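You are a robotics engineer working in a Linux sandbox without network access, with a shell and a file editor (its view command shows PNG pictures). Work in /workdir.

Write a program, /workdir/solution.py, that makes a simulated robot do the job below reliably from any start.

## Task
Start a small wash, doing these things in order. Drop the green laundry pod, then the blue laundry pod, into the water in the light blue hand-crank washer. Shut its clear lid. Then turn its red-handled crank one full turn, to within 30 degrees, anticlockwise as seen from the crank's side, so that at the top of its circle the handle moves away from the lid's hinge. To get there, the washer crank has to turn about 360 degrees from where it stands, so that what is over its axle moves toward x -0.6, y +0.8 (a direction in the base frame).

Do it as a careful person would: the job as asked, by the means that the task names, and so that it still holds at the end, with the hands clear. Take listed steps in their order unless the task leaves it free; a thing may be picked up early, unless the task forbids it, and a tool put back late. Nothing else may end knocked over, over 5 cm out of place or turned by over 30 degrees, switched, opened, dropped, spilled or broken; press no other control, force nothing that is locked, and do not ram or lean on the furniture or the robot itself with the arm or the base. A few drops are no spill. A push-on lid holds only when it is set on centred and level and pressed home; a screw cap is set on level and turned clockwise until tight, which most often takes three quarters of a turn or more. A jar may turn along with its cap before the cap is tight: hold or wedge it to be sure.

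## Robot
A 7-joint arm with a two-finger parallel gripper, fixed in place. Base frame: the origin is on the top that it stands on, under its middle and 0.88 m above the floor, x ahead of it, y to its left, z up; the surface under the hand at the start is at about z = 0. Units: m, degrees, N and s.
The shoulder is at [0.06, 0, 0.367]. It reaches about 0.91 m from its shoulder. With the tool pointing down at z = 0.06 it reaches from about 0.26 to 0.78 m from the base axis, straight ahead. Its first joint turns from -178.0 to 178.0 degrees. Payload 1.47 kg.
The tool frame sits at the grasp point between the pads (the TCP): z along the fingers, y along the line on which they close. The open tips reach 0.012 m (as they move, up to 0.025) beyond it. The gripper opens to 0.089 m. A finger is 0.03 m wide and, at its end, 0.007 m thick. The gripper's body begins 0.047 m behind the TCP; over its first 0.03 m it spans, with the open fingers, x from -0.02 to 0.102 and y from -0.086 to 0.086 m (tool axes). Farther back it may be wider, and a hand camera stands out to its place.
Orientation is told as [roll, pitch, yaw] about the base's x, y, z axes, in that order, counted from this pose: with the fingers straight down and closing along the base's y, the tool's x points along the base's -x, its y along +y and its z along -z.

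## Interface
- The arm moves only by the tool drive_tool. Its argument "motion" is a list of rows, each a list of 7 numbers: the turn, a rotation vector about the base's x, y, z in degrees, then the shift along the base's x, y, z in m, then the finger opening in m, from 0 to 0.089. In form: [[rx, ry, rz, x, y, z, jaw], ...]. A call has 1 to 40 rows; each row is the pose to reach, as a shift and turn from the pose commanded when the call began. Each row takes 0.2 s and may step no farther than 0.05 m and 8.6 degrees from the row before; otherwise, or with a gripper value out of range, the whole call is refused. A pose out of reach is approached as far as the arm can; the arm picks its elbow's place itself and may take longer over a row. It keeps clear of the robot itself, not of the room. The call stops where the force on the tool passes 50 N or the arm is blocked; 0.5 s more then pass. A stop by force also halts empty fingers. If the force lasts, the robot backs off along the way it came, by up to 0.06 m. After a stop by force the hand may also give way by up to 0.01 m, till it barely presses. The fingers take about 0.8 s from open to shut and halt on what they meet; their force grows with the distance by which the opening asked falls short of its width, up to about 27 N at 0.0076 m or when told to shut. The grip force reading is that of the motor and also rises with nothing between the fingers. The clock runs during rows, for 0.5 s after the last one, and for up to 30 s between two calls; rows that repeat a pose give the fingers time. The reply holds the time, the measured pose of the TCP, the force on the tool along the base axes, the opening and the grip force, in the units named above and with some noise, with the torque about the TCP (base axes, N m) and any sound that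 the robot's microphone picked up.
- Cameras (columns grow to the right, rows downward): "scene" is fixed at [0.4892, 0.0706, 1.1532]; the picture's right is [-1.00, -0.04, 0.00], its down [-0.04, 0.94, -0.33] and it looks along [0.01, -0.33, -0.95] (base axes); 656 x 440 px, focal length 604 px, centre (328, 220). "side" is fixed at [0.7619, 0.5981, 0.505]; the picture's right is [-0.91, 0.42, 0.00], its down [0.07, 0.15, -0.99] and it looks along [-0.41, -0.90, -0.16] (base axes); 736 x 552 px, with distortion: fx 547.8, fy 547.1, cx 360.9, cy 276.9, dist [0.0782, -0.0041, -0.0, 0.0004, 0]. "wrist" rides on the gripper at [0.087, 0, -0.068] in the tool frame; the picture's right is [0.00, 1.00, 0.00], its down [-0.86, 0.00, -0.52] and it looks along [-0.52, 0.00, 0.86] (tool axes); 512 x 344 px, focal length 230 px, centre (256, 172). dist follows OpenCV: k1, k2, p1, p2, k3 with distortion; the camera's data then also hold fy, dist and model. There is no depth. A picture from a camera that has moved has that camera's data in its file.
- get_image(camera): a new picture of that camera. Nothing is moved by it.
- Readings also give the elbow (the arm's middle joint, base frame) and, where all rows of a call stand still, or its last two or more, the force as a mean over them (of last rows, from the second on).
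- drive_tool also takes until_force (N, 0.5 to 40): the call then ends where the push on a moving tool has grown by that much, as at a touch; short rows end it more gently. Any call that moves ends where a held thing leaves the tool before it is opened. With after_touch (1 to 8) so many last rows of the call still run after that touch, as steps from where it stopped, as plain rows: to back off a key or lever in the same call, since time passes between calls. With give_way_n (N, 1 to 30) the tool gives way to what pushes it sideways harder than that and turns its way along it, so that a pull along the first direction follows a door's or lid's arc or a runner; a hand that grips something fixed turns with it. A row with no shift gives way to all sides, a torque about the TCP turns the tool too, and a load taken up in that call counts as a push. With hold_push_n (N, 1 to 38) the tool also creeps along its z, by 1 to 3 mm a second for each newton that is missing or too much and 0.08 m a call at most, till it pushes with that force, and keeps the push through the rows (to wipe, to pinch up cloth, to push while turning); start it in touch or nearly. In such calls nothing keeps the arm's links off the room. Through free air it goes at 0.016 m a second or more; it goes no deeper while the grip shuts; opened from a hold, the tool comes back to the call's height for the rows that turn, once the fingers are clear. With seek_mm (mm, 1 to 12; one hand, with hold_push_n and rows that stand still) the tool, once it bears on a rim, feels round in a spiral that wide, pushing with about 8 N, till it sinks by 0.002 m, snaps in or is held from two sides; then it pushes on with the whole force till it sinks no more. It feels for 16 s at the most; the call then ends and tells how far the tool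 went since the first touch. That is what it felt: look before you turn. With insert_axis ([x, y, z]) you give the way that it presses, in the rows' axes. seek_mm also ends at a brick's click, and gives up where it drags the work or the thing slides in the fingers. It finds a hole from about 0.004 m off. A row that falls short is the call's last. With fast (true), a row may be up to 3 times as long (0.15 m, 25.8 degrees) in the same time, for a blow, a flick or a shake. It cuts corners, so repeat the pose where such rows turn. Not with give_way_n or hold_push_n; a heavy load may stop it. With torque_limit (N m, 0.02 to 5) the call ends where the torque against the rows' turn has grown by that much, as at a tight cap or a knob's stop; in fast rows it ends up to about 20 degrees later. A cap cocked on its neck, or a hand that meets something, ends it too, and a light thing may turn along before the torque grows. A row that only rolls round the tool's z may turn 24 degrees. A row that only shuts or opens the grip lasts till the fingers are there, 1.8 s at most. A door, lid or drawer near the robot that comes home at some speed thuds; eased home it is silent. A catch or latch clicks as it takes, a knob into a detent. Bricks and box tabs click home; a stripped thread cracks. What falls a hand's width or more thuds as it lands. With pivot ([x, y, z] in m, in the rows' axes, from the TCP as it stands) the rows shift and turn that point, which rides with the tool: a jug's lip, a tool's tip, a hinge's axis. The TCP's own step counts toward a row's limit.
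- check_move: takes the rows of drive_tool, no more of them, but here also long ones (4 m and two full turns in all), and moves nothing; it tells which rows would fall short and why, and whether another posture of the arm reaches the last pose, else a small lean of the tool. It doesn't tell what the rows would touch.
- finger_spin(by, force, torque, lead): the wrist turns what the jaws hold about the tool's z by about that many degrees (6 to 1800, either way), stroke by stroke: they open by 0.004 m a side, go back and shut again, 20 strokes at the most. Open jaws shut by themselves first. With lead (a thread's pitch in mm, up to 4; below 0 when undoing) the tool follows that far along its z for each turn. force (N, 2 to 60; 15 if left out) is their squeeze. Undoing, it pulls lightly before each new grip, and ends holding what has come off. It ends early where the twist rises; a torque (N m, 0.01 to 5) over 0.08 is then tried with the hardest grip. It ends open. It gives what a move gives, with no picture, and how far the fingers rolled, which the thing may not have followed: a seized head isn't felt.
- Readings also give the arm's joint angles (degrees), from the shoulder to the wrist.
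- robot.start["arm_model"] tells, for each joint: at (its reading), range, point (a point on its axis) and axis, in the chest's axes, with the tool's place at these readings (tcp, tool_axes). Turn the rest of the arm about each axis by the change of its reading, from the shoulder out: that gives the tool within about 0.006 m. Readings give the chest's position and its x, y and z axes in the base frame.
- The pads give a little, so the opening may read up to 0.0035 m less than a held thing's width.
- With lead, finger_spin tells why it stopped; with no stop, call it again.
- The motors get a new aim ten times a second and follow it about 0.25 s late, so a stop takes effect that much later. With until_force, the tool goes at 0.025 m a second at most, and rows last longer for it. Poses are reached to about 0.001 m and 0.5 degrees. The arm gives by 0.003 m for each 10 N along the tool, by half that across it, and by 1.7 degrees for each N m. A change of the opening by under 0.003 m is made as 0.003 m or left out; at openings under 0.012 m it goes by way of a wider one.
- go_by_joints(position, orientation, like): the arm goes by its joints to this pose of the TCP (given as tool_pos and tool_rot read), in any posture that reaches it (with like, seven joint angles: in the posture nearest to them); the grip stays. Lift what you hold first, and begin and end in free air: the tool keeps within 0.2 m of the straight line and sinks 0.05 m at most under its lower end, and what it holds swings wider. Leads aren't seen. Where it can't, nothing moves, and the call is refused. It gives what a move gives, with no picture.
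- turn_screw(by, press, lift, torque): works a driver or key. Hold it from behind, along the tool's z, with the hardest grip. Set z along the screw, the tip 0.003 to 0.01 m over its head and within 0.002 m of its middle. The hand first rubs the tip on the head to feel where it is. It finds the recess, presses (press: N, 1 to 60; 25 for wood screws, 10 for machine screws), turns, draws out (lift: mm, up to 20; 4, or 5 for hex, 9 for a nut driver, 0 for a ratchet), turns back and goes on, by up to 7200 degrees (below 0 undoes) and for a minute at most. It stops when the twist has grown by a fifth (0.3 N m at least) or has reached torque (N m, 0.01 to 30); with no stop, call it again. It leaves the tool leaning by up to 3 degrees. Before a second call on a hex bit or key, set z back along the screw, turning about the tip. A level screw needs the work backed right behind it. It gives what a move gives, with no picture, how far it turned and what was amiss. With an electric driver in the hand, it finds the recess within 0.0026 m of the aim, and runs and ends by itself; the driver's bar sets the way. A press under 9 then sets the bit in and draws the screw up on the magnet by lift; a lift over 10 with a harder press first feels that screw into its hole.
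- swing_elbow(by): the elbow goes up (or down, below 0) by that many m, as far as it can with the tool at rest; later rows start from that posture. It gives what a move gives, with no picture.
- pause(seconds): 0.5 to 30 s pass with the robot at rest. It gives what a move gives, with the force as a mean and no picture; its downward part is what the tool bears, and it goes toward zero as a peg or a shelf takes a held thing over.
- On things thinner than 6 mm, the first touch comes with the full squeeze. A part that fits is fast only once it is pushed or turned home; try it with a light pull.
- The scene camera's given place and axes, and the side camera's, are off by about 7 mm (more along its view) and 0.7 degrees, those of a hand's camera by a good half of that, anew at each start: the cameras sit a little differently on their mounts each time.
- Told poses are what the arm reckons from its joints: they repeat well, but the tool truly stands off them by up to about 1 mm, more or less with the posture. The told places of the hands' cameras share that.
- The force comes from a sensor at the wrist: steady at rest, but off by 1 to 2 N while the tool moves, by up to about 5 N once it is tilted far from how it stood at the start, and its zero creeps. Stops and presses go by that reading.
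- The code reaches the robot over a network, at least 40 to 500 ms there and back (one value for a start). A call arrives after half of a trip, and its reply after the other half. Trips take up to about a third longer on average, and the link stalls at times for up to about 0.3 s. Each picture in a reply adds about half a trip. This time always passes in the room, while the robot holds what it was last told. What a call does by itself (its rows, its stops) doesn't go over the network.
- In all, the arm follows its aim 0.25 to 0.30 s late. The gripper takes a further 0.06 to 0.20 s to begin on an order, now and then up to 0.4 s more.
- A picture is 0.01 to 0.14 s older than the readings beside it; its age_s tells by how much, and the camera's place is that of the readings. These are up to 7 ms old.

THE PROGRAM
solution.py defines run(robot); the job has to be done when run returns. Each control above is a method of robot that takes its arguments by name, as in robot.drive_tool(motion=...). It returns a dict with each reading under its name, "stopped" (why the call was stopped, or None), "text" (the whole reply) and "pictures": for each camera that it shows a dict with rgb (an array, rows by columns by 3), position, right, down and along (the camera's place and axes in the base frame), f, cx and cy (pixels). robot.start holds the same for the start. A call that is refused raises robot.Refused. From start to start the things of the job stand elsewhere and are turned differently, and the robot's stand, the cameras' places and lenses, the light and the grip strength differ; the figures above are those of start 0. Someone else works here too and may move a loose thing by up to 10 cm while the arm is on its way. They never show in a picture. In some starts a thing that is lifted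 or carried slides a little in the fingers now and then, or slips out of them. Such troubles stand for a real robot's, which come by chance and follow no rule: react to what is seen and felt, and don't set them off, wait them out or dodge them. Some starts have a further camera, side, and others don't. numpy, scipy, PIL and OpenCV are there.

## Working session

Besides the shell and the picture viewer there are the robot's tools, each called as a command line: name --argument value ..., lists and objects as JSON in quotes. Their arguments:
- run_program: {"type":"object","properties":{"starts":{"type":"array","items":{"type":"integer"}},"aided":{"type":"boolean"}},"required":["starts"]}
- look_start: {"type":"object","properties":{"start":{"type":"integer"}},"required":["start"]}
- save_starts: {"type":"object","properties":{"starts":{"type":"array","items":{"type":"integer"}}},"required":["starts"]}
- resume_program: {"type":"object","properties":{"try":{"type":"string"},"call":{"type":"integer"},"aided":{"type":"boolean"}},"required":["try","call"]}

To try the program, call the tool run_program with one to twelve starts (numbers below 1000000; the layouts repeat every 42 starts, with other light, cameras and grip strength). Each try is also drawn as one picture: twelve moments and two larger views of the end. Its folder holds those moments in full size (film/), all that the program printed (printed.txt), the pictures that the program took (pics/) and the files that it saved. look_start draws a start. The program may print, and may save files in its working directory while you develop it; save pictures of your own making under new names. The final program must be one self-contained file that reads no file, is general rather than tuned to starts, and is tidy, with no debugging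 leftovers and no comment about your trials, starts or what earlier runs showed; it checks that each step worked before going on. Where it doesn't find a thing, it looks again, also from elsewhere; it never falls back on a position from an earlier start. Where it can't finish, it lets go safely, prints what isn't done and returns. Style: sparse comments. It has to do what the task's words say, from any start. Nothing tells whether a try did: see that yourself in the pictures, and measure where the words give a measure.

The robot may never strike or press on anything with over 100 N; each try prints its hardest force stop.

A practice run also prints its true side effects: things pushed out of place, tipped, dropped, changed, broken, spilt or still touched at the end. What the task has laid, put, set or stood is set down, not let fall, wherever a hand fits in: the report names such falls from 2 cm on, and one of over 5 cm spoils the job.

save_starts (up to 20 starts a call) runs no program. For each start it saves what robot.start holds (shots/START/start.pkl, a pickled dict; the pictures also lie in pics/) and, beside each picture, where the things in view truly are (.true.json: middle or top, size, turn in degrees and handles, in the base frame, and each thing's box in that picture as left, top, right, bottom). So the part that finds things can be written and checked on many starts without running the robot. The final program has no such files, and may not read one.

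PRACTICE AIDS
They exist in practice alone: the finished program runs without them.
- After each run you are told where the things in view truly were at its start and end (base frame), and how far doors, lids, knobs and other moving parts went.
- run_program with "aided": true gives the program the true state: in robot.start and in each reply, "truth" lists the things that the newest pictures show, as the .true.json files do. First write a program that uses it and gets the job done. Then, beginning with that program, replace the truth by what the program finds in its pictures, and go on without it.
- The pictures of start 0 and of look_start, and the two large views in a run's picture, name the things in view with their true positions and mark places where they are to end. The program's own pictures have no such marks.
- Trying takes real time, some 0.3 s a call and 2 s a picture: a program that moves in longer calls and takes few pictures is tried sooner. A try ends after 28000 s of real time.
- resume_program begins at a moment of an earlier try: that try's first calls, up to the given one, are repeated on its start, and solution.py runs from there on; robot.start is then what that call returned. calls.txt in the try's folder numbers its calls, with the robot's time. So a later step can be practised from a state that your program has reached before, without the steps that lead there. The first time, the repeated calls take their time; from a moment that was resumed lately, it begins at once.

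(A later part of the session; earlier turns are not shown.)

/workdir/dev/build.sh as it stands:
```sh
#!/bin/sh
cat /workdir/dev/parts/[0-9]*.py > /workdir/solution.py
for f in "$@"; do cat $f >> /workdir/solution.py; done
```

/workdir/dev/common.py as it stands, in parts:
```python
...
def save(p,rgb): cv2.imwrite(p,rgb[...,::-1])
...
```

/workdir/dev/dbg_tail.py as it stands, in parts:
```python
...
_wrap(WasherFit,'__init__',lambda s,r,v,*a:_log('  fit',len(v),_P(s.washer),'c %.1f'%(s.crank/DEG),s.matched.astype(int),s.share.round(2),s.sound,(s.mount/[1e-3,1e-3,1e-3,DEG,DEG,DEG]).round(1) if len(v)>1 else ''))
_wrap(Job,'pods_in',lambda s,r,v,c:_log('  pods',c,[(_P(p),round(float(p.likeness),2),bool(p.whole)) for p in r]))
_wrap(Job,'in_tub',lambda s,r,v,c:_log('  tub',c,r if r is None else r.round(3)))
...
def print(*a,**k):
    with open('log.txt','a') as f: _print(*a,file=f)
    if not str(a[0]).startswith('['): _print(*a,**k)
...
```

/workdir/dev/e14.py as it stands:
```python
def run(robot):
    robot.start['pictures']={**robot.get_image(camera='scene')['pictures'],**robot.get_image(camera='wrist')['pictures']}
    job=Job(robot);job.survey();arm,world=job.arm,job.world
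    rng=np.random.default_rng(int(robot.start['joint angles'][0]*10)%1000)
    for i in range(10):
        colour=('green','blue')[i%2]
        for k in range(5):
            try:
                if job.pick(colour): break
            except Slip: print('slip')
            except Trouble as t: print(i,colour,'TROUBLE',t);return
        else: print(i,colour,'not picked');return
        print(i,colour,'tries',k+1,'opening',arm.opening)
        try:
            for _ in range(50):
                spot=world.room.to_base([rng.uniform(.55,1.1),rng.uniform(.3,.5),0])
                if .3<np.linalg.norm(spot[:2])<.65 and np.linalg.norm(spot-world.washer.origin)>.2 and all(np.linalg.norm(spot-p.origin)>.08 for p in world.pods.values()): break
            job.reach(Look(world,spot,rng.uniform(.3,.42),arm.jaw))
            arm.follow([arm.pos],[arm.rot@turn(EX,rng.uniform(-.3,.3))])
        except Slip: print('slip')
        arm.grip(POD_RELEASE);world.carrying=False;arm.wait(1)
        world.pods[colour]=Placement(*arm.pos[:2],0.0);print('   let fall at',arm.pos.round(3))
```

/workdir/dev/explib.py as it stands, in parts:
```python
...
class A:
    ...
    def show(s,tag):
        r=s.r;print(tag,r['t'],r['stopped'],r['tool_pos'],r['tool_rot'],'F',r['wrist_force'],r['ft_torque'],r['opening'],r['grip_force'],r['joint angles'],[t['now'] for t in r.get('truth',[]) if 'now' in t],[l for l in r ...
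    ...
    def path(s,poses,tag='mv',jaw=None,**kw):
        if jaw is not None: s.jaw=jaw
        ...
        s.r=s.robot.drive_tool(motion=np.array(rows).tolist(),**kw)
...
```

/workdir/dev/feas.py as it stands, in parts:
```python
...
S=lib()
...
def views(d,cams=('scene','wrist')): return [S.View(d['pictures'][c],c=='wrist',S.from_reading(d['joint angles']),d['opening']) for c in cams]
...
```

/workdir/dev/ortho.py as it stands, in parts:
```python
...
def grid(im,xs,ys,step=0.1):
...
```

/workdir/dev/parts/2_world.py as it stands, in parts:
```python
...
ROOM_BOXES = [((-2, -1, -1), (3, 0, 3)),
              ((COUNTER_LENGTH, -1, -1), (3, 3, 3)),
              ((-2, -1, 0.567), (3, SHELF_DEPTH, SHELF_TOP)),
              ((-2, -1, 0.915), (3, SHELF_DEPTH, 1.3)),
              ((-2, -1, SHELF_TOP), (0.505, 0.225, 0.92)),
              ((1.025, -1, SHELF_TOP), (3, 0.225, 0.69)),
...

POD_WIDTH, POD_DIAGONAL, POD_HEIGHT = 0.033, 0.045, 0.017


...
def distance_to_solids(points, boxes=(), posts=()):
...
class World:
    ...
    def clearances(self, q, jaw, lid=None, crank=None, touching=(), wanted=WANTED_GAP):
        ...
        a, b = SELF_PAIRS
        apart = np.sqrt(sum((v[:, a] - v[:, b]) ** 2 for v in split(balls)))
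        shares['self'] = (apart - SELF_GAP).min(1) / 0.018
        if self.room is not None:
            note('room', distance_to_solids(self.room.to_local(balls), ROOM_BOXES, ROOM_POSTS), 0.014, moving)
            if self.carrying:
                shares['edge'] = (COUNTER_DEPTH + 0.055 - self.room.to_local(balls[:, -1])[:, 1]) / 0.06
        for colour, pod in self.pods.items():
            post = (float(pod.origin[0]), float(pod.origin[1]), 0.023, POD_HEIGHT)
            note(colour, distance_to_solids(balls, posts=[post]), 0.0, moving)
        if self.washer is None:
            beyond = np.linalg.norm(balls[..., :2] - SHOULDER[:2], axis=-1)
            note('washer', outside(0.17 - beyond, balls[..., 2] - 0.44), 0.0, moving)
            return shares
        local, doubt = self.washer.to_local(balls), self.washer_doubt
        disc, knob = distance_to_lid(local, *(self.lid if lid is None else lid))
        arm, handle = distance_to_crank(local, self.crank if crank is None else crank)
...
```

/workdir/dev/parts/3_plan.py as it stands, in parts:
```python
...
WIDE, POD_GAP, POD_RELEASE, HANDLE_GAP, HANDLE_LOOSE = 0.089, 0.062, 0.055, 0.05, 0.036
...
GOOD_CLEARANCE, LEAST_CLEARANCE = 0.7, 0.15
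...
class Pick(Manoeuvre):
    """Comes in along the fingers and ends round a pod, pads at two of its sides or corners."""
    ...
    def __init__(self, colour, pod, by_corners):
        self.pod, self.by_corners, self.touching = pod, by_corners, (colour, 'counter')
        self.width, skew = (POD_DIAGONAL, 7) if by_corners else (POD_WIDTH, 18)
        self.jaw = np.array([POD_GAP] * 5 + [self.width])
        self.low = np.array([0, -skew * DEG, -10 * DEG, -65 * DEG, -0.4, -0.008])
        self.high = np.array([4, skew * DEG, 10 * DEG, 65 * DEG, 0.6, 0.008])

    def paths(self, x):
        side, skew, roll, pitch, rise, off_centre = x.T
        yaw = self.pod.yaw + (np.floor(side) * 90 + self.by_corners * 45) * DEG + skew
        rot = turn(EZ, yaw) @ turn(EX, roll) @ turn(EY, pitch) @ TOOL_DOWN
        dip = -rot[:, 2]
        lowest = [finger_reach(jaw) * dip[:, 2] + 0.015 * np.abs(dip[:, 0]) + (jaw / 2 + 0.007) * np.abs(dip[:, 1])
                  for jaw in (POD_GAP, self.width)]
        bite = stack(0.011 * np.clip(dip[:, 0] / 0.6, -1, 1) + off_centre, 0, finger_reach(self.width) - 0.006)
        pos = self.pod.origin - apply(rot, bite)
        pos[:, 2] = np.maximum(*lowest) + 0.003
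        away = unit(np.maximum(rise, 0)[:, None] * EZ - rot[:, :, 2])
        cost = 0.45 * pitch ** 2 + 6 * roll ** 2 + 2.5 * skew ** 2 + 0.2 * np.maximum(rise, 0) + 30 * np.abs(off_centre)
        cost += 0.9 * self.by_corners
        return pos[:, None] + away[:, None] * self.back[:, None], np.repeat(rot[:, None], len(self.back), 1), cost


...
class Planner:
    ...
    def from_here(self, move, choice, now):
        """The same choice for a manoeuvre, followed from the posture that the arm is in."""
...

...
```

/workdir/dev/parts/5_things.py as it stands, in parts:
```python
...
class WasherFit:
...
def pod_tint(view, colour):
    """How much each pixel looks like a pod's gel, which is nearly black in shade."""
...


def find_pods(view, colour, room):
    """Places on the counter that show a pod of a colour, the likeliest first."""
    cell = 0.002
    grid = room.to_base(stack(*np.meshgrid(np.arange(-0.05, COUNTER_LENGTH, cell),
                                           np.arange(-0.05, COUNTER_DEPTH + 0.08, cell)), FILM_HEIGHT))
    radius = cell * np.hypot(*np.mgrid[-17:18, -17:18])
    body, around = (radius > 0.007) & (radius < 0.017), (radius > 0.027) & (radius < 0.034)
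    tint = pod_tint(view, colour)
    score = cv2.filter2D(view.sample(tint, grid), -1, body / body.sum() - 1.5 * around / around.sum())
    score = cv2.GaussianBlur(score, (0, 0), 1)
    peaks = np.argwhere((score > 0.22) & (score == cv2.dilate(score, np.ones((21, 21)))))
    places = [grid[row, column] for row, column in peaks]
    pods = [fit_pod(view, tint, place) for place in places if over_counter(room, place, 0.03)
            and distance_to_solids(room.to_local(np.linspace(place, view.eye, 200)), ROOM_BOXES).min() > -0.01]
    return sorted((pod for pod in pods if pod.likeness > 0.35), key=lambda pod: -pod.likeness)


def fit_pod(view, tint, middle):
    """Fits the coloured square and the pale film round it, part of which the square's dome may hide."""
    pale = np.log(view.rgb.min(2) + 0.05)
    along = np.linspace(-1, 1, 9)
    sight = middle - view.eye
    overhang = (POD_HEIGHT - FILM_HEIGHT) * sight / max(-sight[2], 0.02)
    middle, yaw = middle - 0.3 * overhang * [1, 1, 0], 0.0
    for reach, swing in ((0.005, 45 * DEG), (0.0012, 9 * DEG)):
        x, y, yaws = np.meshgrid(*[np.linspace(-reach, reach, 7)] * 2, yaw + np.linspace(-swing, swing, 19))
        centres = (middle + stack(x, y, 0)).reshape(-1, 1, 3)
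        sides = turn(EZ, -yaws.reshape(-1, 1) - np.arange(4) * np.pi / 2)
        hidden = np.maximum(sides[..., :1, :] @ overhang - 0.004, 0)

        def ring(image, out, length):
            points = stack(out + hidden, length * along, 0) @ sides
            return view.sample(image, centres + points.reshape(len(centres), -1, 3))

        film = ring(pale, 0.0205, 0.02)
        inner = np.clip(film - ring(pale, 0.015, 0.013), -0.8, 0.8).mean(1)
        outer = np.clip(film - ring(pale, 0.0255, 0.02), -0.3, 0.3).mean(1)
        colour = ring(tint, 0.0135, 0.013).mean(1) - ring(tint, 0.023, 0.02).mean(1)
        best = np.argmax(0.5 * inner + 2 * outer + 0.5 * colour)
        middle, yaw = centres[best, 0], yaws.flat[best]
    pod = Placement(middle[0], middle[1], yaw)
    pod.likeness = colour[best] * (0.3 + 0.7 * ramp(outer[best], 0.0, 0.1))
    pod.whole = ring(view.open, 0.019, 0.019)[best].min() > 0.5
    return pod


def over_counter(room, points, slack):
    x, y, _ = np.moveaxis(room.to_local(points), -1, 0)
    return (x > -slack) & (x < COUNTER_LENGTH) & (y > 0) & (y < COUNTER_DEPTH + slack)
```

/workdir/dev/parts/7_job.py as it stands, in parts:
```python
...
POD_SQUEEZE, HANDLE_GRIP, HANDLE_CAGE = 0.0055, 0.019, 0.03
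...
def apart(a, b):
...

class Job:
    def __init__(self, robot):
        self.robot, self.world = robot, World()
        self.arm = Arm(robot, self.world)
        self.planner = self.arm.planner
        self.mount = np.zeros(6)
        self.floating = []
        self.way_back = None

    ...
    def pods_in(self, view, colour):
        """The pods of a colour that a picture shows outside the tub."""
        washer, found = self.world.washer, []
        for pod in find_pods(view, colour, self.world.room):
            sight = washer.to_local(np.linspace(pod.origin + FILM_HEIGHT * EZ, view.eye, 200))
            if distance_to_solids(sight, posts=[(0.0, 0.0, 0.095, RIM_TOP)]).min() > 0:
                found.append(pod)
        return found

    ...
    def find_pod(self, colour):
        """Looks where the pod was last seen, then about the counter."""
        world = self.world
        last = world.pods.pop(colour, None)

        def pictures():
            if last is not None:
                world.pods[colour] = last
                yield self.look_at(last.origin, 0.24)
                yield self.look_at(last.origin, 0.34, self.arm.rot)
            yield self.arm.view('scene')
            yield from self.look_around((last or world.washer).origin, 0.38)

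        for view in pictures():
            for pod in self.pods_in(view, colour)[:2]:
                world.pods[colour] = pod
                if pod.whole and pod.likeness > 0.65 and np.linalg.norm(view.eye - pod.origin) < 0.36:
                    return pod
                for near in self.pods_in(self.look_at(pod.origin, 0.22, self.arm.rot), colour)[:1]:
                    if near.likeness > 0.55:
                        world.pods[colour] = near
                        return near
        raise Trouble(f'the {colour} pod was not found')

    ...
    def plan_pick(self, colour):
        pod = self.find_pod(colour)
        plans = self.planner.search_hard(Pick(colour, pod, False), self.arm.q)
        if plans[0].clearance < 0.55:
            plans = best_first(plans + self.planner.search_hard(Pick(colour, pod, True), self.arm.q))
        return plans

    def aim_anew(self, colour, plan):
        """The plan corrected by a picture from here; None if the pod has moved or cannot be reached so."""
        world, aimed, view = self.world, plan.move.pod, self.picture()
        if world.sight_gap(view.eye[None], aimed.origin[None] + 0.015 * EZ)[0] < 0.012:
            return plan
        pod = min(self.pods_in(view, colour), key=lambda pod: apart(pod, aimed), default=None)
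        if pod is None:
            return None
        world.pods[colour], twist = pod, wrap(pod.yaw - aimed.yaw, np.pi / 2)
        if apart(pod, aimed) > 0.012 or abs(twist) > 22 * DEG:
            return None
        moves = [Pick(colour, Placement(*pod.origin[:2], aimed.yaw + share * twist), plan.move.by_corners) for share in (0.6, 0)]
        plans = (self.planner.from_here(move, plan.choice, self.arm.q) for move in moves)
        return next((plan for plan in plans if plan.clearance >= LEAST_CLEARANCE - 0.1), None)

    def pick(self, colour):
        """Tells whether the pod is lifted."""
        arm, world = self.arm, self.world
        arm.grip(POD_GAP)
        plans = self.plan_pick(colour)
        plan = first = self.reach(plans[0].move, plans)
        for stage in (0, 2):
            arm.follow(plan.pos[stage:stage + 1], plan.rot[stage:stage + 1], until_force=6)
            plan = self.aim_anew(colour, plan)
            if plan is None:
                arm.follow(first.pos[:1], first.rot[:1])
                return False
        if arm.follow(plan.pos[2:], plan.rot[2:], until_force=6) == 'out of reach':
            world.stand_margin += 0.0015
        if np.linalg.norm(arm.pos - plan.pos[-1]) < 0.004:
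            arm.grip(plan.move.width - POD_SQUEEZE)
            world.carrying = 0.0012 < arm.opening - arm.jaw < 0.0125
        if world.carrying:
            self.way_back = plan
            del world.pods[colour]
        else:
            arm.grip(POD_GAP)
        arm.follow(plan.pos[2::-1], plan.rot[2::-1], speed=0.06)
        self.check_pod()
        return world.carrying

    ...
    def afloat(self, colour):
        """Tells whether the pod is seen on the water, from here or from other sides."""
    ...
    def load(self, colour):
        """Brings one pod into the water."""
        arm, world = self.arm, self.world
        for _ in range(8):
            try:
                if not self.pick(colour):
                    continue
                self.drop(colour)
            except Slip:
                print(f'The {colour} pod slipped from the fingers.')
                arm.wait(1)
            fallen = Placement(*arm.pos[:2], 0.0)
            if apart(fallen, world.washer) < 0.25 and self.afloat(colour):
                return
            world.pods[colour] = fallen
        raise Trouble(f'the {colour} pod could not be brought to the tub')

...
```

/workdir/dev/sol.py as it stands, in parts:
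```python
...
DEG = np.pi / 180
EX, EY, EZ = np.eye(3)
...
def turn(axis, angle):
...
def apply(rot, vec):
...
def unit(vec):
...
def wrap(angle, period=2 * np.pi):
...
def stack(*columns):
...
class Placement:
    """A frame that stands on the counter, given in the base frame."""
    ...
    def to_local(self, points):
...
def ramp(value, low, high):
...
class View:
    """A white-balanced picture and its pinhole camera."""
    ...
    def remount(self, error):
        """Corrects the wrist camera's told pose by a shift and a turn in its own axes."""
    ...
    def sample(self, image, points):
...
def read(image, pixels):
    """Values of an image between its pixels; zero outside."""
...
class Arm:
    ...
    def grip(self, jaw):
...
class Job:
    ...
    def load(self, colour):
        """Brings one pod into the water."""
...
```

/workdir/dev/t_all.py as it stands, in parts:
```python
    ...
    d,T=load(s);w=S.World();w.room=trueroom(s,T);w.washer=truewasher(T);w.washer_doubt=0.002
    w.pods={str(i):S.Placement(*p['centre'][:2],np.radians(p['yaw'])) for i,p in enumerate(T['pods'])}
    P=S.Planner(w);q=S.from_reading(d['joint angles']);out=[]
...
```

resume_program --try "046_start463" --call 1

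```text
start 463: the program ran to its end; ended at 309 s after 188 calls; force stops 0; side effects: pod2 on the floor; picture: runs/052_start463/film.png
truly, at the start (base frame, m): laundry pod middle [0.217, -0.027, 0.009], turned 61.0 degrees; hand-crank washer middle [0.665, -0.023, 0.109], turned 150.0 degrees; laundry pod middle [0.367, -0.144, 0.009], turned 82.0 degrees; hand-crank washer lid middle [0.627, -0.094, 0.333], turned to 74.7 degrees (shut 0.0, open 100.0); washer crank middle [0.531, 0.066, 0.201], turned to -0.0 degrees (shut 0.0, open 360.0)
truly, at the end (base frame, m): laundry pod middle [0.435, -0.259, 0.009], turned -161.0 degrees; hand-crank washer middle [0.665, -0.023, 0.109], turned 150.0 degrees; laundry pod middle [0.99, 0.634, -0.871], turned -92.0 degrees; hand-crank washer lid middle [0.627, -0.094, 0.333], turned to 74.7 degrees (shut 0.0, open 100.0); washer crank middle [0.531, 0.066, 0.201], turned to -0.0 degrees (shut 0.0, open 360.0); delicates wash bottle cap middle [-0.21, -0.399, 0.212], turned 180.0 degrees; delicates wash bottle middle [-0.21, -0.399, 0.109], turned 180.0 degrees; laundry jug middle [-0.01, -0.299, 0.073], turned 20.0 degrees; scouring sponge middle [-0.2, 0.0, 0.014]; soap box middle [-0.289, -0.304, 0.619], turned 175.0 degrees; soap box middle [-0.288, -0.355, 0.619], turned 178.0 degrees; soap box middle [-0.398, -0.3, 0.619], turned -174.0 degrees; soap box middle [-0.396, -0.35, 0.619], turned 180.0 degrees; plug middle [-0.44, -0.432, -0.006], turned 180.0 degrees; limescale remover bottle middle [-0.188, -0.311, 0.704], turned 178.0 degrees; toilet cleaner bottle middle [-0.096, -0.312, 0.692], turned 171.0 degrees
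truly, parts that move: hand-crank washer lid turns from 0 (shut) to 100 (open) degrees: 74.7 at the start, 74.7 to 74.7 on the way, 74.7 at the end; washer crank turns from 0 (shut) to 360 (open) degrees: -0 at the start, -0 to -0 on the way, -0 at the end; detergent dispenser pump slides from 0 (shut) to 14 (open) mm: -0 at the start, -0 to -0 on the way, -0 at the end; right laundry drawer slides from 0 (shut) to 420 (open) mm: 0 at the start, 0 to 0 on the way, 0 at the end; spin dryer power switch turns from 0 (shut) to 12 (open) degrees: -0 at the start, -0 to -0 on the way, -0 at the end
0 green tries 1 opening 0.0307
   let fall at [ 0.479 -0.112  0.315]
1 blue tries 2 opening 0.0323
   let fall at [ 0.383 -0.06   0.231]
2 green tries 1 opening 0.0307
   let fall at [ 0.468 -0.142  0.317]
3 blue tries 1 opening 0.0307
   let fall at [0.351 0.042 0.302]
4 green tries 1 opening 0.0304
   let fall at [ 0.348 -0.148  0.232]
5 blue TROUBLE the blue pod was not found
```

```bash
cd /workdir; grep -h -B3 "slipped" runs/0{13,38,41,47}*/log.txt | grep -v "^--" | cut -c1-220; grep -h "pods [a-z]* \[(\|let fall" runs/052_start463/log.txt | cut -c1-110 | tail -32
```

```text
[ 103  15]    ! the held thing left the tool; the commanded pose is now the measured one ['heard: thud'] F [0.2, 0.0, 0.7] pos [0.2618, -0.2813, 0.169]
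[ 103  15]    go the held thing left the tool; the commanded pose is now the measured one [-9,3,-37,143,-19,49,-7] dev 8 self 2.23
[ 103  15]   travel the held thing left the tool; the commanded pose is now the measured one
The blue pod slipped from the fingers.
[  65   9]    ! the held thing left the tool; the commanded pose is now the measured one ['heard: thud'] F [-0.1, -0.4, -0.5] pos [0.6048, -0.0839, 0.3234]
[  65   9]    go the held thing left the tool; the commanded pose is now the measured one [-3,42,-8,57,0,106,-27] dev 1 self 2.23
[  65   9]   travel the held thing left the tool; the commanded pose is now the measured one
The green pod slipped from the fingers.
[ 114  18]    go refused [-20,-2,-8,146,40,-15,-57] dev 20 room 1.69
[ 117  18]    ! stopped in row 6: the held thing left the tool; the commanded pose is now the measured one [] F [0.1, 0.2, 0.9] pos [0.3768, -0.2292, 0.1363]
[ 117  18]   travel stopped in row 6: the held thing left the tool; the commanded pose is now the measured one
The blue pod slipped from the fingers.
[  17   7]   pods green [('(0.2094 -0.0106 -29.0)', 0.87, True)]
[  17   7]   pods green [('(0.2217 -0.0225 -29.0)', 0.78, True)]
[  17   7]   pods green [('(0.2206 -0.0250 -29.0)', 0.83, True)]
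[  17   8]   pods green [('(0.2191 -0.0253 -30.0)', 0.99, True)]
[  17   8]   pods blue [('(0.3609 -0.1274 -5.0)', 1.0, True)]
[  17   8]   pods blue [('(0.3709 -0.1397 -9.0)', 0.68, True)]
[  17   8]   pods blue [('(0.3679 -0.1428 -8.0)', 0.91, True)]
[  17   8]   pods blue [('(0.3670 -0.1425 -7.0)', 0.37, False)]
[  30   9]   pods green [('(0.2198 -0.0280 -28.0)', 0.99, True)]
[  38   9]   pods green [('(0.2183 -0.0276 -29.0)', 0.98, True)]
[  41  10]   pods green [('(0.2185 -0.0274 -29.0)', 0.91, True)]
   let fall at [ 0.479 -0.112  0.315]
[  62  11]   pods blue [('(0.3684 -0.1454 -10.0)', 1.0, True)]
[  67  11]   pods blue [('(0.3689 -0.1459 -9.0)', 0.99, True)]
[  71  12]   pods blue [('(0.4493 -0.1251 -7.0)', 0.62, False)]
[  77  12]   pods blue [('(0.4510 -0.1260 -11.0)', 1.0, True)]
[  91  18]   pods blue [('(0.4498 -0.1277 -6.0)', 0.99, True)]
[  94  18]   pods blue [('(0.4496 -0.1278 -6.0)', 1.0, True)]
   let fall at [ 0.383 -0.06   0.231]
[ 118  20]   pods green [('(0.4658 -0.2593 1.0)', 1.0, True)]
[ 122  21]   pods green [('(0.4661 -0.2585 2.0)', 1.0, True)]
[ 126  21]   pods green [('(0.4661 -0.2602 2.0)', 1.0, True)]
   let fall at [ 0.468 -0.142  0.317]
[ 158  23]   pods blue [('(0.1938 -0.1753 37.0)', 1.0, True)]
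[ 166  24]   pods blue [('(0.1945 -0.1772 40.0)', 1.0, True)]
[ 171  25]   pods blue [('(0.1943 -0.1778 41.0)', 1.0, True)]
[ 175  25]   pods blue [('(0.1939 -0.1786 34.0)', 1.0, True)]
   let fall at [0.351 0.042 0.302]
[ 195  26]   pods green [('(0.3899 -0.1547 -6.0)', 1.0, True)]
[ 200  27]   pods green [('(0.3898 -0.1557 -5.0)', 0.83, True)]
[ 204  27]   pods green [('(0.3910 -0.1578 -7.0)', 0.93, True)]
   let fall at [ 0.348 -0.148  0.232]
```

```bash
cd /workdir/dev; sed -i 's/rng.uniform(.3,.5),0\]/rng.uniform(.27,.36),0]/; s/rng.uniform(.3,.42)/rng.uniform(.24,.34)/; s/range(10):/range(14):/' e14.py; ./build.sh dbg_tail.py e14.py
```

```text
(no output)
```

resume_program --try "047_start497" --call 1

```text
start 497: the program ran to its end; ended at 325 s after 182 calls; force stops 0; side effects: none; picture: runs/053_start497/film.png
truly, at the start (base frame, m): laundry pod middle [0.427, -0.163, 0.009], turned -86.0 degrees; hand-crank washer middle [0.652, -0.042, 0.109], turned 3.0 degrees; laundry pod middle [0.218, -0.214, 0.009], turned 38.0 degrees; hand-crank washer lid middle [0.645, 0.039, 0.333], turned to 74.7 degrees (shut 0.0, open 100.0); washer crank middle [0.813, -0.042, 0.201], turned to -0.0 degrees (shut 0.0, open 360.0)
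truly, at the end (base frame, m): laundry pod middle [0.435, -0.227, 0.02], turned 62.0 degrees; hand-crank washer middle [0.652, -0.042, 0.109], turned 3.0 degrees; laundry pod middle [0.316, -0.174, 0.02], turned -54.0 degrees; hand-crank washer lid middle [0.645, 0.039, 0.333], turned to 74.7 degrees (shut 0.0, open 100.0); washer crank middle [0.813, -0.042, 0.201], turned to -0.0 degrees (shut 0.0, open 360.0); scouring sponge middle [-0.3, 0.0, 0.014]; laundry jug middle [-0.11, -0.299, 0.073], turned 20.0 degrees
truly, parts that move: hand-crank washer lid turns from 0 (shut) to 100 (open) degrees: 74.7 at the start, 74.7 to 74.7 on the way, 74.7 at the end; washer crank turns from 0 (shut) to 360 (open) degrees: -0 at the start, -0 to -0 on the way, -0 at the end; spin dryer lid turns from 0 (shut) to 100 (open) degrees: -0 at the start, -0 to -0 on the way, -0 at the end; detergent dispenser pump slides from 0 (shut) to 14 (open) mm: -0 at the start, -0 to -0 on the way, -0 at the end; top centre laundry drawer slides from 0 (shut) to 420 (open) mm: 0 at the start, 0 to 0 on the way, 0 at the end; spin dryer power switch turns from 0 (shut) to 12 (open) degrees: -0 at the start, -0 to -0 on the way, -0 at the end; spin dryer drum turns from 0 (shut) to 360 (open) degrees: -0 at the start, -0 to -0 on the way, -0 at the end
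0 green tries 1 opening 0.0304
   let fall at [ 0.429 -0.117  0.242]
1 blue tries 1 opening 0.0312
   let fall at [ 0.427 -0.162  0.17 ]
2 green tries 1 opening 0.0304
   let fall at [ 0.379 -0.086  0.223]
3 blue tries 1 opening 0.0304
   let fall at [ 0.331 -0.159  0.158]
4 green tries 1 opening 0.0304
   let fall at [ 0.447 -0.238  0.173]
5 blue TROUBLE the blue pod was not found
```

```bash
cd /workdir; tail -32 runs/053_start497/log.txt | cut -c1-120 | grep -v "go None"; ls runs/053_start497/pics/*.png | tail -16 | xargs -n1 basename | tr '\n' ' '; python3 - <<'E'
from PIL import Image
import glob,json,numpy as np
fs=sorted(glob.glob('/workdir/runs/053_start497/pics/*_wrist.png'))[-13:]
tiles=[]
for f in fs:
    c=json.load(open(f[:-4]+'.json'));A=np.array([c['right'],c['down'],c['along']]).T
    for P in ([0.316,-0.174,0.02],[0.435,-0.227,0.02]):
        v=(np.array(P)-c['position'])@A
        if v[2]<=0: continue
        u=c['f']*v[:2]/v[2]+[c['cx'],c['cy']]
        if 20<u[0]<492 and 20<u[1]<324 and v[2]<.42:
            h=int(c['f']*.05/v[2]);tiles.append(Image.open(f).convert('RGB').crop((int(u[0])-h,int(u[1])-h,int(u[0])+h,int(u[1])+h)).resize((200,200),Image.BICUBIC))
tiles=tiles[:12];W=Image.new('RGB',(1200,400))
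for i,t in enumerate(tiles): W.paste(t,(200*(i%6),200*(i//6)))
W.save('/tmp/m.png')
E
```

```text
[ 225  22] reach Look 1.72 [19,6,-34,143,-13,45,138] 
[ 225  22]   pods blue []
[ 231  22] reach Look 1.45 [-12,-34,-16,160,-12,47,-26] 
[ 231  22]   pods blue []
[ 231  23]   pods blue []
[ 235  23] reach Look 1.47 [-59,-35,26,158,-6,51,46] 
[ 235  23]   pods blue []
[ 238  24] reach Look 1.72 [-30,-20,9,152,-32,35,66] 
[ 238  24]   pods blue []
[ 242  24] reach Look 1.57 [-7,-32,12,150,1,78,141] 
[ 242  24]   pods blue []
[ 244  25] reach Look 1.72 [8,-15,8,140,-16,59,114] 
[ 244  25]   pods blue []
[ 249  25] reach Look 1.50 [-44,-25,13,160,-31,68,110] 
[ 249  26]   pods blue []
[ 254  26] reach Look 1.46 [-22,15,10,113,-36,45,98] 
[ 254  26]   pods blue []
[ 265  27] reach Look 1.72 [34,3,16,122,-45,64,-2] 
[ 265  27]   pods blue []
[ 281  30] reach Look 1.50 [-136,-24,-17,150,18,52,-75] 
[ 281  30]   pods blue []
[ 300  32] reach Look 1.51 [5,44,-30,84,30,34,-40] 
[ 300  33]   pods blue []
[ 325  37] reach Look 1.72 [-149,32,-44,91,18,105,-151] 
[ 325  37]   pods blue []
5 blue TROUBLE the blue pod was not found
129_wrist.png 133_wrist.png 135_wrist.png 151_wrist.png 155_wrist.png 156_scene.png 159_wrist.png 161_wrist.png 164_wrist.png 167_wrist.png 171_wrist.png 174_wrist.png 181_wrist.png 191_wrist.png 203_wrist.png 218_wrist.png 
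```

View /tmp/m.png

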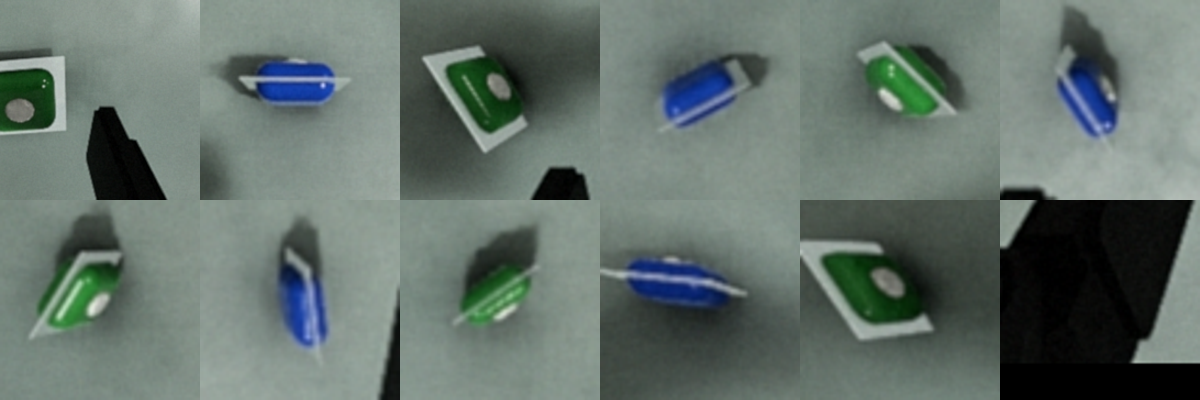

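```bash
cd /workdir/dev; python3 - <<'E'
p='parts/5_things.py';s=open(p).read()
s=s.replace('''def find_pods(view, colour, room):
    """Places on the counter that show a pod of a colour, the likeliest first."""''','''def find_pods(view, colour, room, fallen):
    """Places on the counter that show a pod of a colour, the likeliest first. A fallen one may stand on edge."""''')
old=s[s.index("    places = [grid[row, column]"):s.index("def fit_pod")]
new='''    pods = []
    for place in (grid[row, column] for row, column in peaks):
        sight = room.to_local(np.linspace(place, view.eye, 200))
        if over_counter(room, place, 0.03) and distance_to_solids(sight, ROOM_BOXES).min() > -0.01:
            pod = fit_pod(view, tint, place)
            if fallen and pod.likeness < 0.75:
                pod = max(pod, fit_pod_on_edge(view, tint, place), key=lambda pod: pod.likeness)
            pods.append(pod)
    return sorted((pod for pod in pods if pod.likeness > 0.35), key=lambda pod: -pod.likeness)


'''
s=s.replace(old,new)
old=s[s.index("    pod = Placement(middle[0], middle[1], yaw)"):s.index("def over_counter")]
new='''    return Pod(middle, yaw, False, colour[best] * (0.3 + 0.7 * ramp(outer[best], 0.0, 0.1)),
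               ring(view.open, 0.019, 0.019)[best].min() > 0.5)


def fit_pod_on_edge(view, tint, middle):
    """Fits the outline of an upright lens to the coloured patch."""
    radii, around = np.array([0.0185, 0.009, 0.0185]), np.linspace(0, 2 * np.pi, 24, endpoint=False)[:, None]
    sight = middle - view.eye
    middle, yaw = middle + sight * (POD_ON_EDGE / 2 - middle[2]) / min(sight[2], -0.02), 0.0
    for reach, swing in ((0.008, 90 * DEG), (0.002, 18 * DEG)):
        x, y, yaws = np.meshgrid(*[np.linspace(-reach, reach, 7)] * 2, yaw + np.linspace(-swing, swing, 19))
        centres, rots = (middle + stack(x, y, 0)).reshape(-1, 1, 3), turn(EZ, -yaws.ravel())
        facing = unit(apply(rots, sight) / radii)[:, None]
        across = unit(np.cross(facing, [1, 0.01, 0]))
        outline = (across * np.cos(around) + np.cross(facing, across) * np.sin(around)) * radii @ rots
        inner, rim, outer = (view.sample(tint, centres + size * outline).mean(1) for size in (0.6, 0.85, 1.3))
        score = (inner + rim) / 2 - outer
        best = np.argmax(score)
        middle, yaw = centres[best, 0], yaws.flat[best]
    return Pod(middle, yaw, True, score[best], view.sample(view.open, middle + 1.2 * outline[best, None]).min() > 0.5)


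'''
s=s.replace(old,new);open(p,'w').write(s)

p='parts/2_world.py';s=open(p).read()
s=s.replace("POD_WIDTH, POD_DIAGONAL, POD_HEIGHT = 0.033, 0.045, 0.017\n",'''POD_WIDTH, POD_DIAGONAL, POD_HEIGHT, POD_ON_EDGE = 0.033, 0.045, 0.017, 0.04


class Pod(Placement):
    """A pod as a picture shows it. On edge, its faces look along its y."""

    def __init__(self, middle, yaw, on_edge=False, likeness=0.0, whole=False):
        super().__init__(middle[0], middle[1], yaw)
        self.on_edge, self.likeness, self.whole = on_edge, likeness, whole
''')
s=s.replace("0.023, POD_HEIGHT)","0.023, POD_ON_EDGE if pod.on_edge else POD_HEIGHT)")
open(p,'w').write(s)
E
cat > t_edge.py <<'E'
from feas import *
run='053_start497';V=[json.loads(l) for l in open(f'/workdir/runs/{run}/views.txt')]
fs=sorted(glob.glob(f'/workdir/runs/{run}/pics/*.png'))[-len(V):]
from PIL import Image
truth={'blue':np.array([.316,-.174]),'green':np.array([.435,-.227])}
for v,f in zip(V,fs):
    c=json.load(open(f[:-4]+'.json'));c['rgb']=np.array(Image.open(f).convert('RGB'))
    if v['room'] is None: continue
    view=S.View(c,v['cam']=='wrist',np.array(v['q']),v['jaw']);view.remount(np.array(v['mount']));room=S.Placement(*v['room']);out=''
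    for col in truth:
        tint=S.pod_tint(view,col)
        for p in S.find_pods(view,col,room,True):
            a=S.fit_pod(view,tint,p.origin+[0,0,.0085]);b=S.fit_pod_on_edge(view,tint,p.origin+[0,0,.0085])
            e=(p.origin[:2]-truth[col])*1000
            out+=f" {col[0]}{'E' if p.on_edge else 'F'} {e.round().astype(int) if abs(e).max()<25 else ''} y{np.degrees(p.yaw):.0f} {p.likeness:.2f}(f{a.likeness:.2f} e{b.likeness:.2f}) {'w' if p.whole else ''};"
    print(os.path.basename(f)[:5],out)
E
OMP_NUM_THREADS=1 python3 t_edge.py
```

```text
010_w  gF  y6 1.00(f1.00 e0.69) w;
015_w  gF  y4 0.93(f0.93 e0.64) ;
027_w  gF  y2 1.00(f1.00 e0.74) w;
032_w  gF  y2 1.00(f1.00 e0.85) w;
035_w  gF  y11 0.98(f0.95 e0.79) w;
049_w  bF  y37 1.00(f1.00 e0.71) w; gE  y20 0.75(f0.31 e0.72) ;
060_w  bF  y37 0.97(f0.97 e0.76) w;
063_w  bF  y40 0.89(f0.89 e0.49) w;
079_w  bF  y11 0.63(f0.63 e0.54) ; gF  y-26 1.00(f1.00 e0.81) w;
084_w  bF  y12 0.69(f0.69 e0.66) ; gF  y-28 1.00(f1.00 e0.79) w;
086_w  gF  y-27 1.00(f1.00 e0.90) w;
099_w  gF  y30 0.83(f0.83 e0.79) ;
102_w  bF  y17 1.00(f1.00 e0.99) w; gF  y27 1.00(f1.00 e0.65) w;
109_w  bF  y12 1.00(f1.00 e0.76) w; gF  y27 0.98(f0.97 e0.70) w;
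114_w  bF  y14 1.00(f1.00 e0.82) w; gF  y28 0.97(f0.98 e0.81) ;
116_w  bF  y15 1.00(f1.00 e0.78) w;
129_w  bE [ 1 -1] y-64 0.93(f0.17 e0.93) ; gF  y28 1.00(f1.00 e0.81) w;
133_w  gF  y25 1.00(f1.00 e0.73) w;
135_w  gF  y29 1.00(f1.00 e0.85) w;
151_w  bE [-1 -1] y-52 0.92(f0.16 e0.92) w; gE [-5  1] y68 0.86(f0.65 e0.86) w;
155_w  bE [-1  0] y-54 0.92(f0.16 e0.92) w; gE [ 0 -2] y70 0.70(f0.15 e0.70) w;
156_s  bE [4 2] y-52 0.93(f0.25 e0.93) ; gE [4 1] y46 0.79(f0.12 e0.78) w;
159_w  bE [0 0] y-64 0.84(f0.15 e0.84) w; gE [ 0 -4] y24 0.58(f0.13 e0.58) w;
161_w  bE [-3  2] y-46 0.87(f0.15 e0.87) w; gE [0 0] y64 0.81(f0.12 e0.81) w;
164_w  bE [ 0 -1] y-58 0.83(f0.14 e0.83) w; gF [ 1 -3] y-39 0.80(f0.81 e0.89) w;
167_w 
171_w 
174_w  bE [1 1] y-50 0.91(f0.13 e0.91) w; gE [ 2 -1] y52 0.95(f0.15 e0.96) w;
181_w  gE [-3 10] y-104 0.52(f0.04 e0.25) w; gE [ -5 -11] y70 0.44(f0.13 e0.66) w;
191_w 
203_w 
218_w 
```

```bash
cd /workdir/dev; python3 - <<'E'
p='parts/5_things.py';s=open(p).read()
s=s.replace("if fallen and pod.likeness < 0.75:","if fallen and pod.likeness < 0.88:");open(p,'w').write(s)
p='parts/3_plan.py';s=open(p).read()
s=s.replace("""        self.jaw = np.array([POD_GAP] * 5 + [self.width])
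""","""        self.sides = 2 if pod.on_edge else 4
        self.jaw = np.array([POD_GAP] * 5 + [self.width])
""")
s=s.replace("self.high = np.array([4, skew * DEG,","self.high = np.array([self.sides, skew * DEG,")
s=s.replace("(np.floor(side) * 90 + self.by_corners * 45) * DEG + skew","(np.floor(side) * 360 / self.sides + self.by_corners * 45) * DEG + skew")
open(p,'w').write(s)
p='parts/7_job.py';s=open(p).read()
s=s.replace("        self.floating = []\n","        self.floating, self.fallen = [], set()\n")
s=s.replace("find_pods(view, colour, self.world.room)","find_pods(view, colour, self.world.room, colour in self.fallen)")
s=s.replace("if plans[0].clearance < 0.55:\n","if plans[0].clearance < 0.55 and not pod.on_edge:\n")
s=s.replace("""        world.pods[colour], twist = pod, wrap(pod.yaw - aimed.yaw, np.pi / 2)
""","""        world.pods[colour] = pod
        twist = 0.0 if pod.on_edge or aimed.on_edge else wrap(pod.yaw - aimed.yaw, np.pi / 2)
""")
s=s.replace("""        moves = [Pick(colour, Placement(*pod.origin[:2], aimed.yaw + share * twist), plan.move.by_corners) for share in (0.6, 0)]
        plans = (self.planner.from_here(move, plan.choice, self.arm.q) for move in moves)
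        return next((plan for plan in plans if plan.clearance >= LEAST_CLEARANCE - 0.1), None)
""","""        for yaw in (aimed.yaw + 0.6 * twist, aimed.yaw):
            move = Pick(colour, Pod(pod.origin, yaw, aimed.on_edge), plan.move.by_corners)
            corrected = self.planner.from_here(move, plan.choice, self.arm.q)
            if corrected.clearance >= LEAST_CLEARANCE - 0.1:
                return corrected
        return None

    def squeeze(self, widest):
        \"\"\"Closes gently on each width that a pod may show. Tells whether one is held.\"\"\"
        arm = self.arm
        for width in (POD_DIAGONAL, POD_WIDTH, POD_HEIGHT):
            if width <= widest:
                arm.grip(max(width - POD_SQUEEZE, 0.012))
                if arm.opening > arm.jaw + 0.0012:
                    return arm.opening < arm.jaw + 0.0125
        return False
""")
s=s.replace("""        if np.linalg.norm(arm.pos - plan.pos[-1]) < 0.004:
            arm.grip(plan.move.width - POD_SQUEEZE)
            world.carrying = 0.0012 < arm.opening - arm.jaw < 0.0125
""","""        world.carrying = np.linalg.norm(arm.pos - plan.pos[-1]) < 0.004 and self.squeeze(plan.move.width)
""")
s=s.replace("""            fallen = Placement(*arm.pos[:2], 0.0)
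            if apart(fallen, world.washer) < 0.25 and self.afloat(colour):
                return
            world.pods[colour] = fallen
""","""            below = Pod(arm.pos, 0.0)
            if apart(below, world.washer) < 0.25 and self.afloat(colour):
                return
            world.pods[colour] = below
            self.fallen.add(colour)
""")
open(p,'w').write(s)
s=open('e14.py').read().replace("Placement(*arm.pos[:2],0.0);","Pod(arm.pos,0.0);job.fallen.add(colour);");open('e14.py','w').write(s)
s=open('dbg_tail.py').read().replace("bool(p.whole))","bool(p.whole),'E'*p.on_edge)");open('dbg_tail.py','w').write(s)
E
sed -i 's/S.Placement(\*c\[.centre.\]\[:2\],/S.Pod(c["centre"],/' t_pick.py t_carry.py; sed -i "s/S.Placement(\*p\['centre'\]\[:2\],/S.Pod(p['centre'],/" t_all.py feas.py; ./build.sh dbg_tail.py e14.py; grep -n "Placement(" parts/7_job.py
```

```text
(no output)
```

resume_program --try "047_start497" --call 1

```text
start 497: the program ran to its end; ended at 554 s after 294 calls; force stops 0; side effects: pod2 on the floor; picture: runs/054_start497/film.png
truly, at the start (base frame, m): laundry pod middle [0.427, -0.163, 0.009], turned -86.0 degrees; hand-crank washer middle [0.652, -0.042, 0.109], turned 3.0 degrees; laundry pod middle [0.218, -0.214, 0.009], turned 38.0 degrees; hand-crank washer lid middle [0.645, 0.039, 0.333], turned to 74.7 degrees (shut 0.0, open 100.0); washer crank middle [0.813, -0.042, 0.201], turned to -0.0 degrees (shut 0.0, open 360.0)
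truly, at the end (base frame, m): laundry pod middle [0.303, -0.257, 0.009], turned 34.0 degrees; hand-crank washer middle [0.652, -0.042, 0.109], turned 3.0 degrees; laundry pod middle [0.273, 0.048, -0.871], turned -13.0 degrees; hand-crank washer lid middle [0.645, 0.039, 0.333], turned to 74.7 degrees (shut 0.0, open 100.0); washer crank middle [0.813, -0.042, 0.201], turned to -0.0 degrees (shut 0.0, open 360.0); laundry jug middle [-0.11, -0.299, 0.073], turned 20.0 degrees; delicates wash bottle middle [-0.31, -0.399, 0.109], turned 180.0 degrees; detergent dispenser pump middle [0.11, -0.342, 0.22], slid to -0.0 (shut 0.0, open 0.014); scouring sponge middle [-0.3, 0.0, 0.014]; detergent dispenser middle [0.11, -0.359, 0.097], turned -180.0 degrees
truly, parts that move: hand-crank washer lid turns from 0 (shut) to 100 (open) degrees: 74.7 at the start, 74.7 to 74.7 on the way, 74.7 at the end; washer crank turns from 0 (shut) to 360 (open) degrees: -0 at the start, -0 to -0 on the way, -0 at the end; spin dryer lid turns from 0 (shut) to 100 (open) degrees: -0 at the start, -0 to -0 on the way, -0 at the end; top centre laundry drawer slides from 0 (shut) to 420 (open) mm: 0 at the start, 0 to 0 on the way, 0 at the end; detergent dispenser pump slides from 0 (shut) to 14 (open) mm: -0 at the start, -0 to -0 on the way, -0 at the end; spin dryer power switch turns from 0 (shut) to 12 (open) degrees: -0 at the start, -0 to -0 on the way, -0 at the end; spin dryer drum turns from 0 (shut) to 360 (open) degrees: -0 at the start, -0 to -0 on the way, -0 at the end
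0 green tries 1 opening 0.0304
   let fall at [ 0.501 -0.158  0.215]
1 blue tries 1 opening 0.0308
   let fall at [ 0.346 -0.088  0.23 ]
2 green tries 1 opening 0.0308
   let fall at [ 0.293 -0.17   0.167]
3 blue tries 1 opening 0.0308
   let fall at [ 0.458 -0.171  0.164]
4 green tries 1 opening 0.0304
   let fall at [ 0.292 -0.181  0.226]
5 blue tries 1 opening 0.0136
   let fall at [ 0.368 -0.201  0.188]
6 green tries 1 opening 0.0308
   let fall at [ 0.448 -0.122  0.185]
7 blue tries 1 opening 0.0304
   let fall at [ 0.382 -0.152  0.214]
8 green tries 1 opening 0.0308
   let fall at [ 0.353 -0.167  0.24 ]
9 blue tries 2 opening 0.0312
   let fall at [ 0.53  -0.201  0.189]
10 green tries 1 opening 0.0304
   let fall at [ 0.32  -0.162  0.228]
11 blue TROUBLE the blue pod was not found
```

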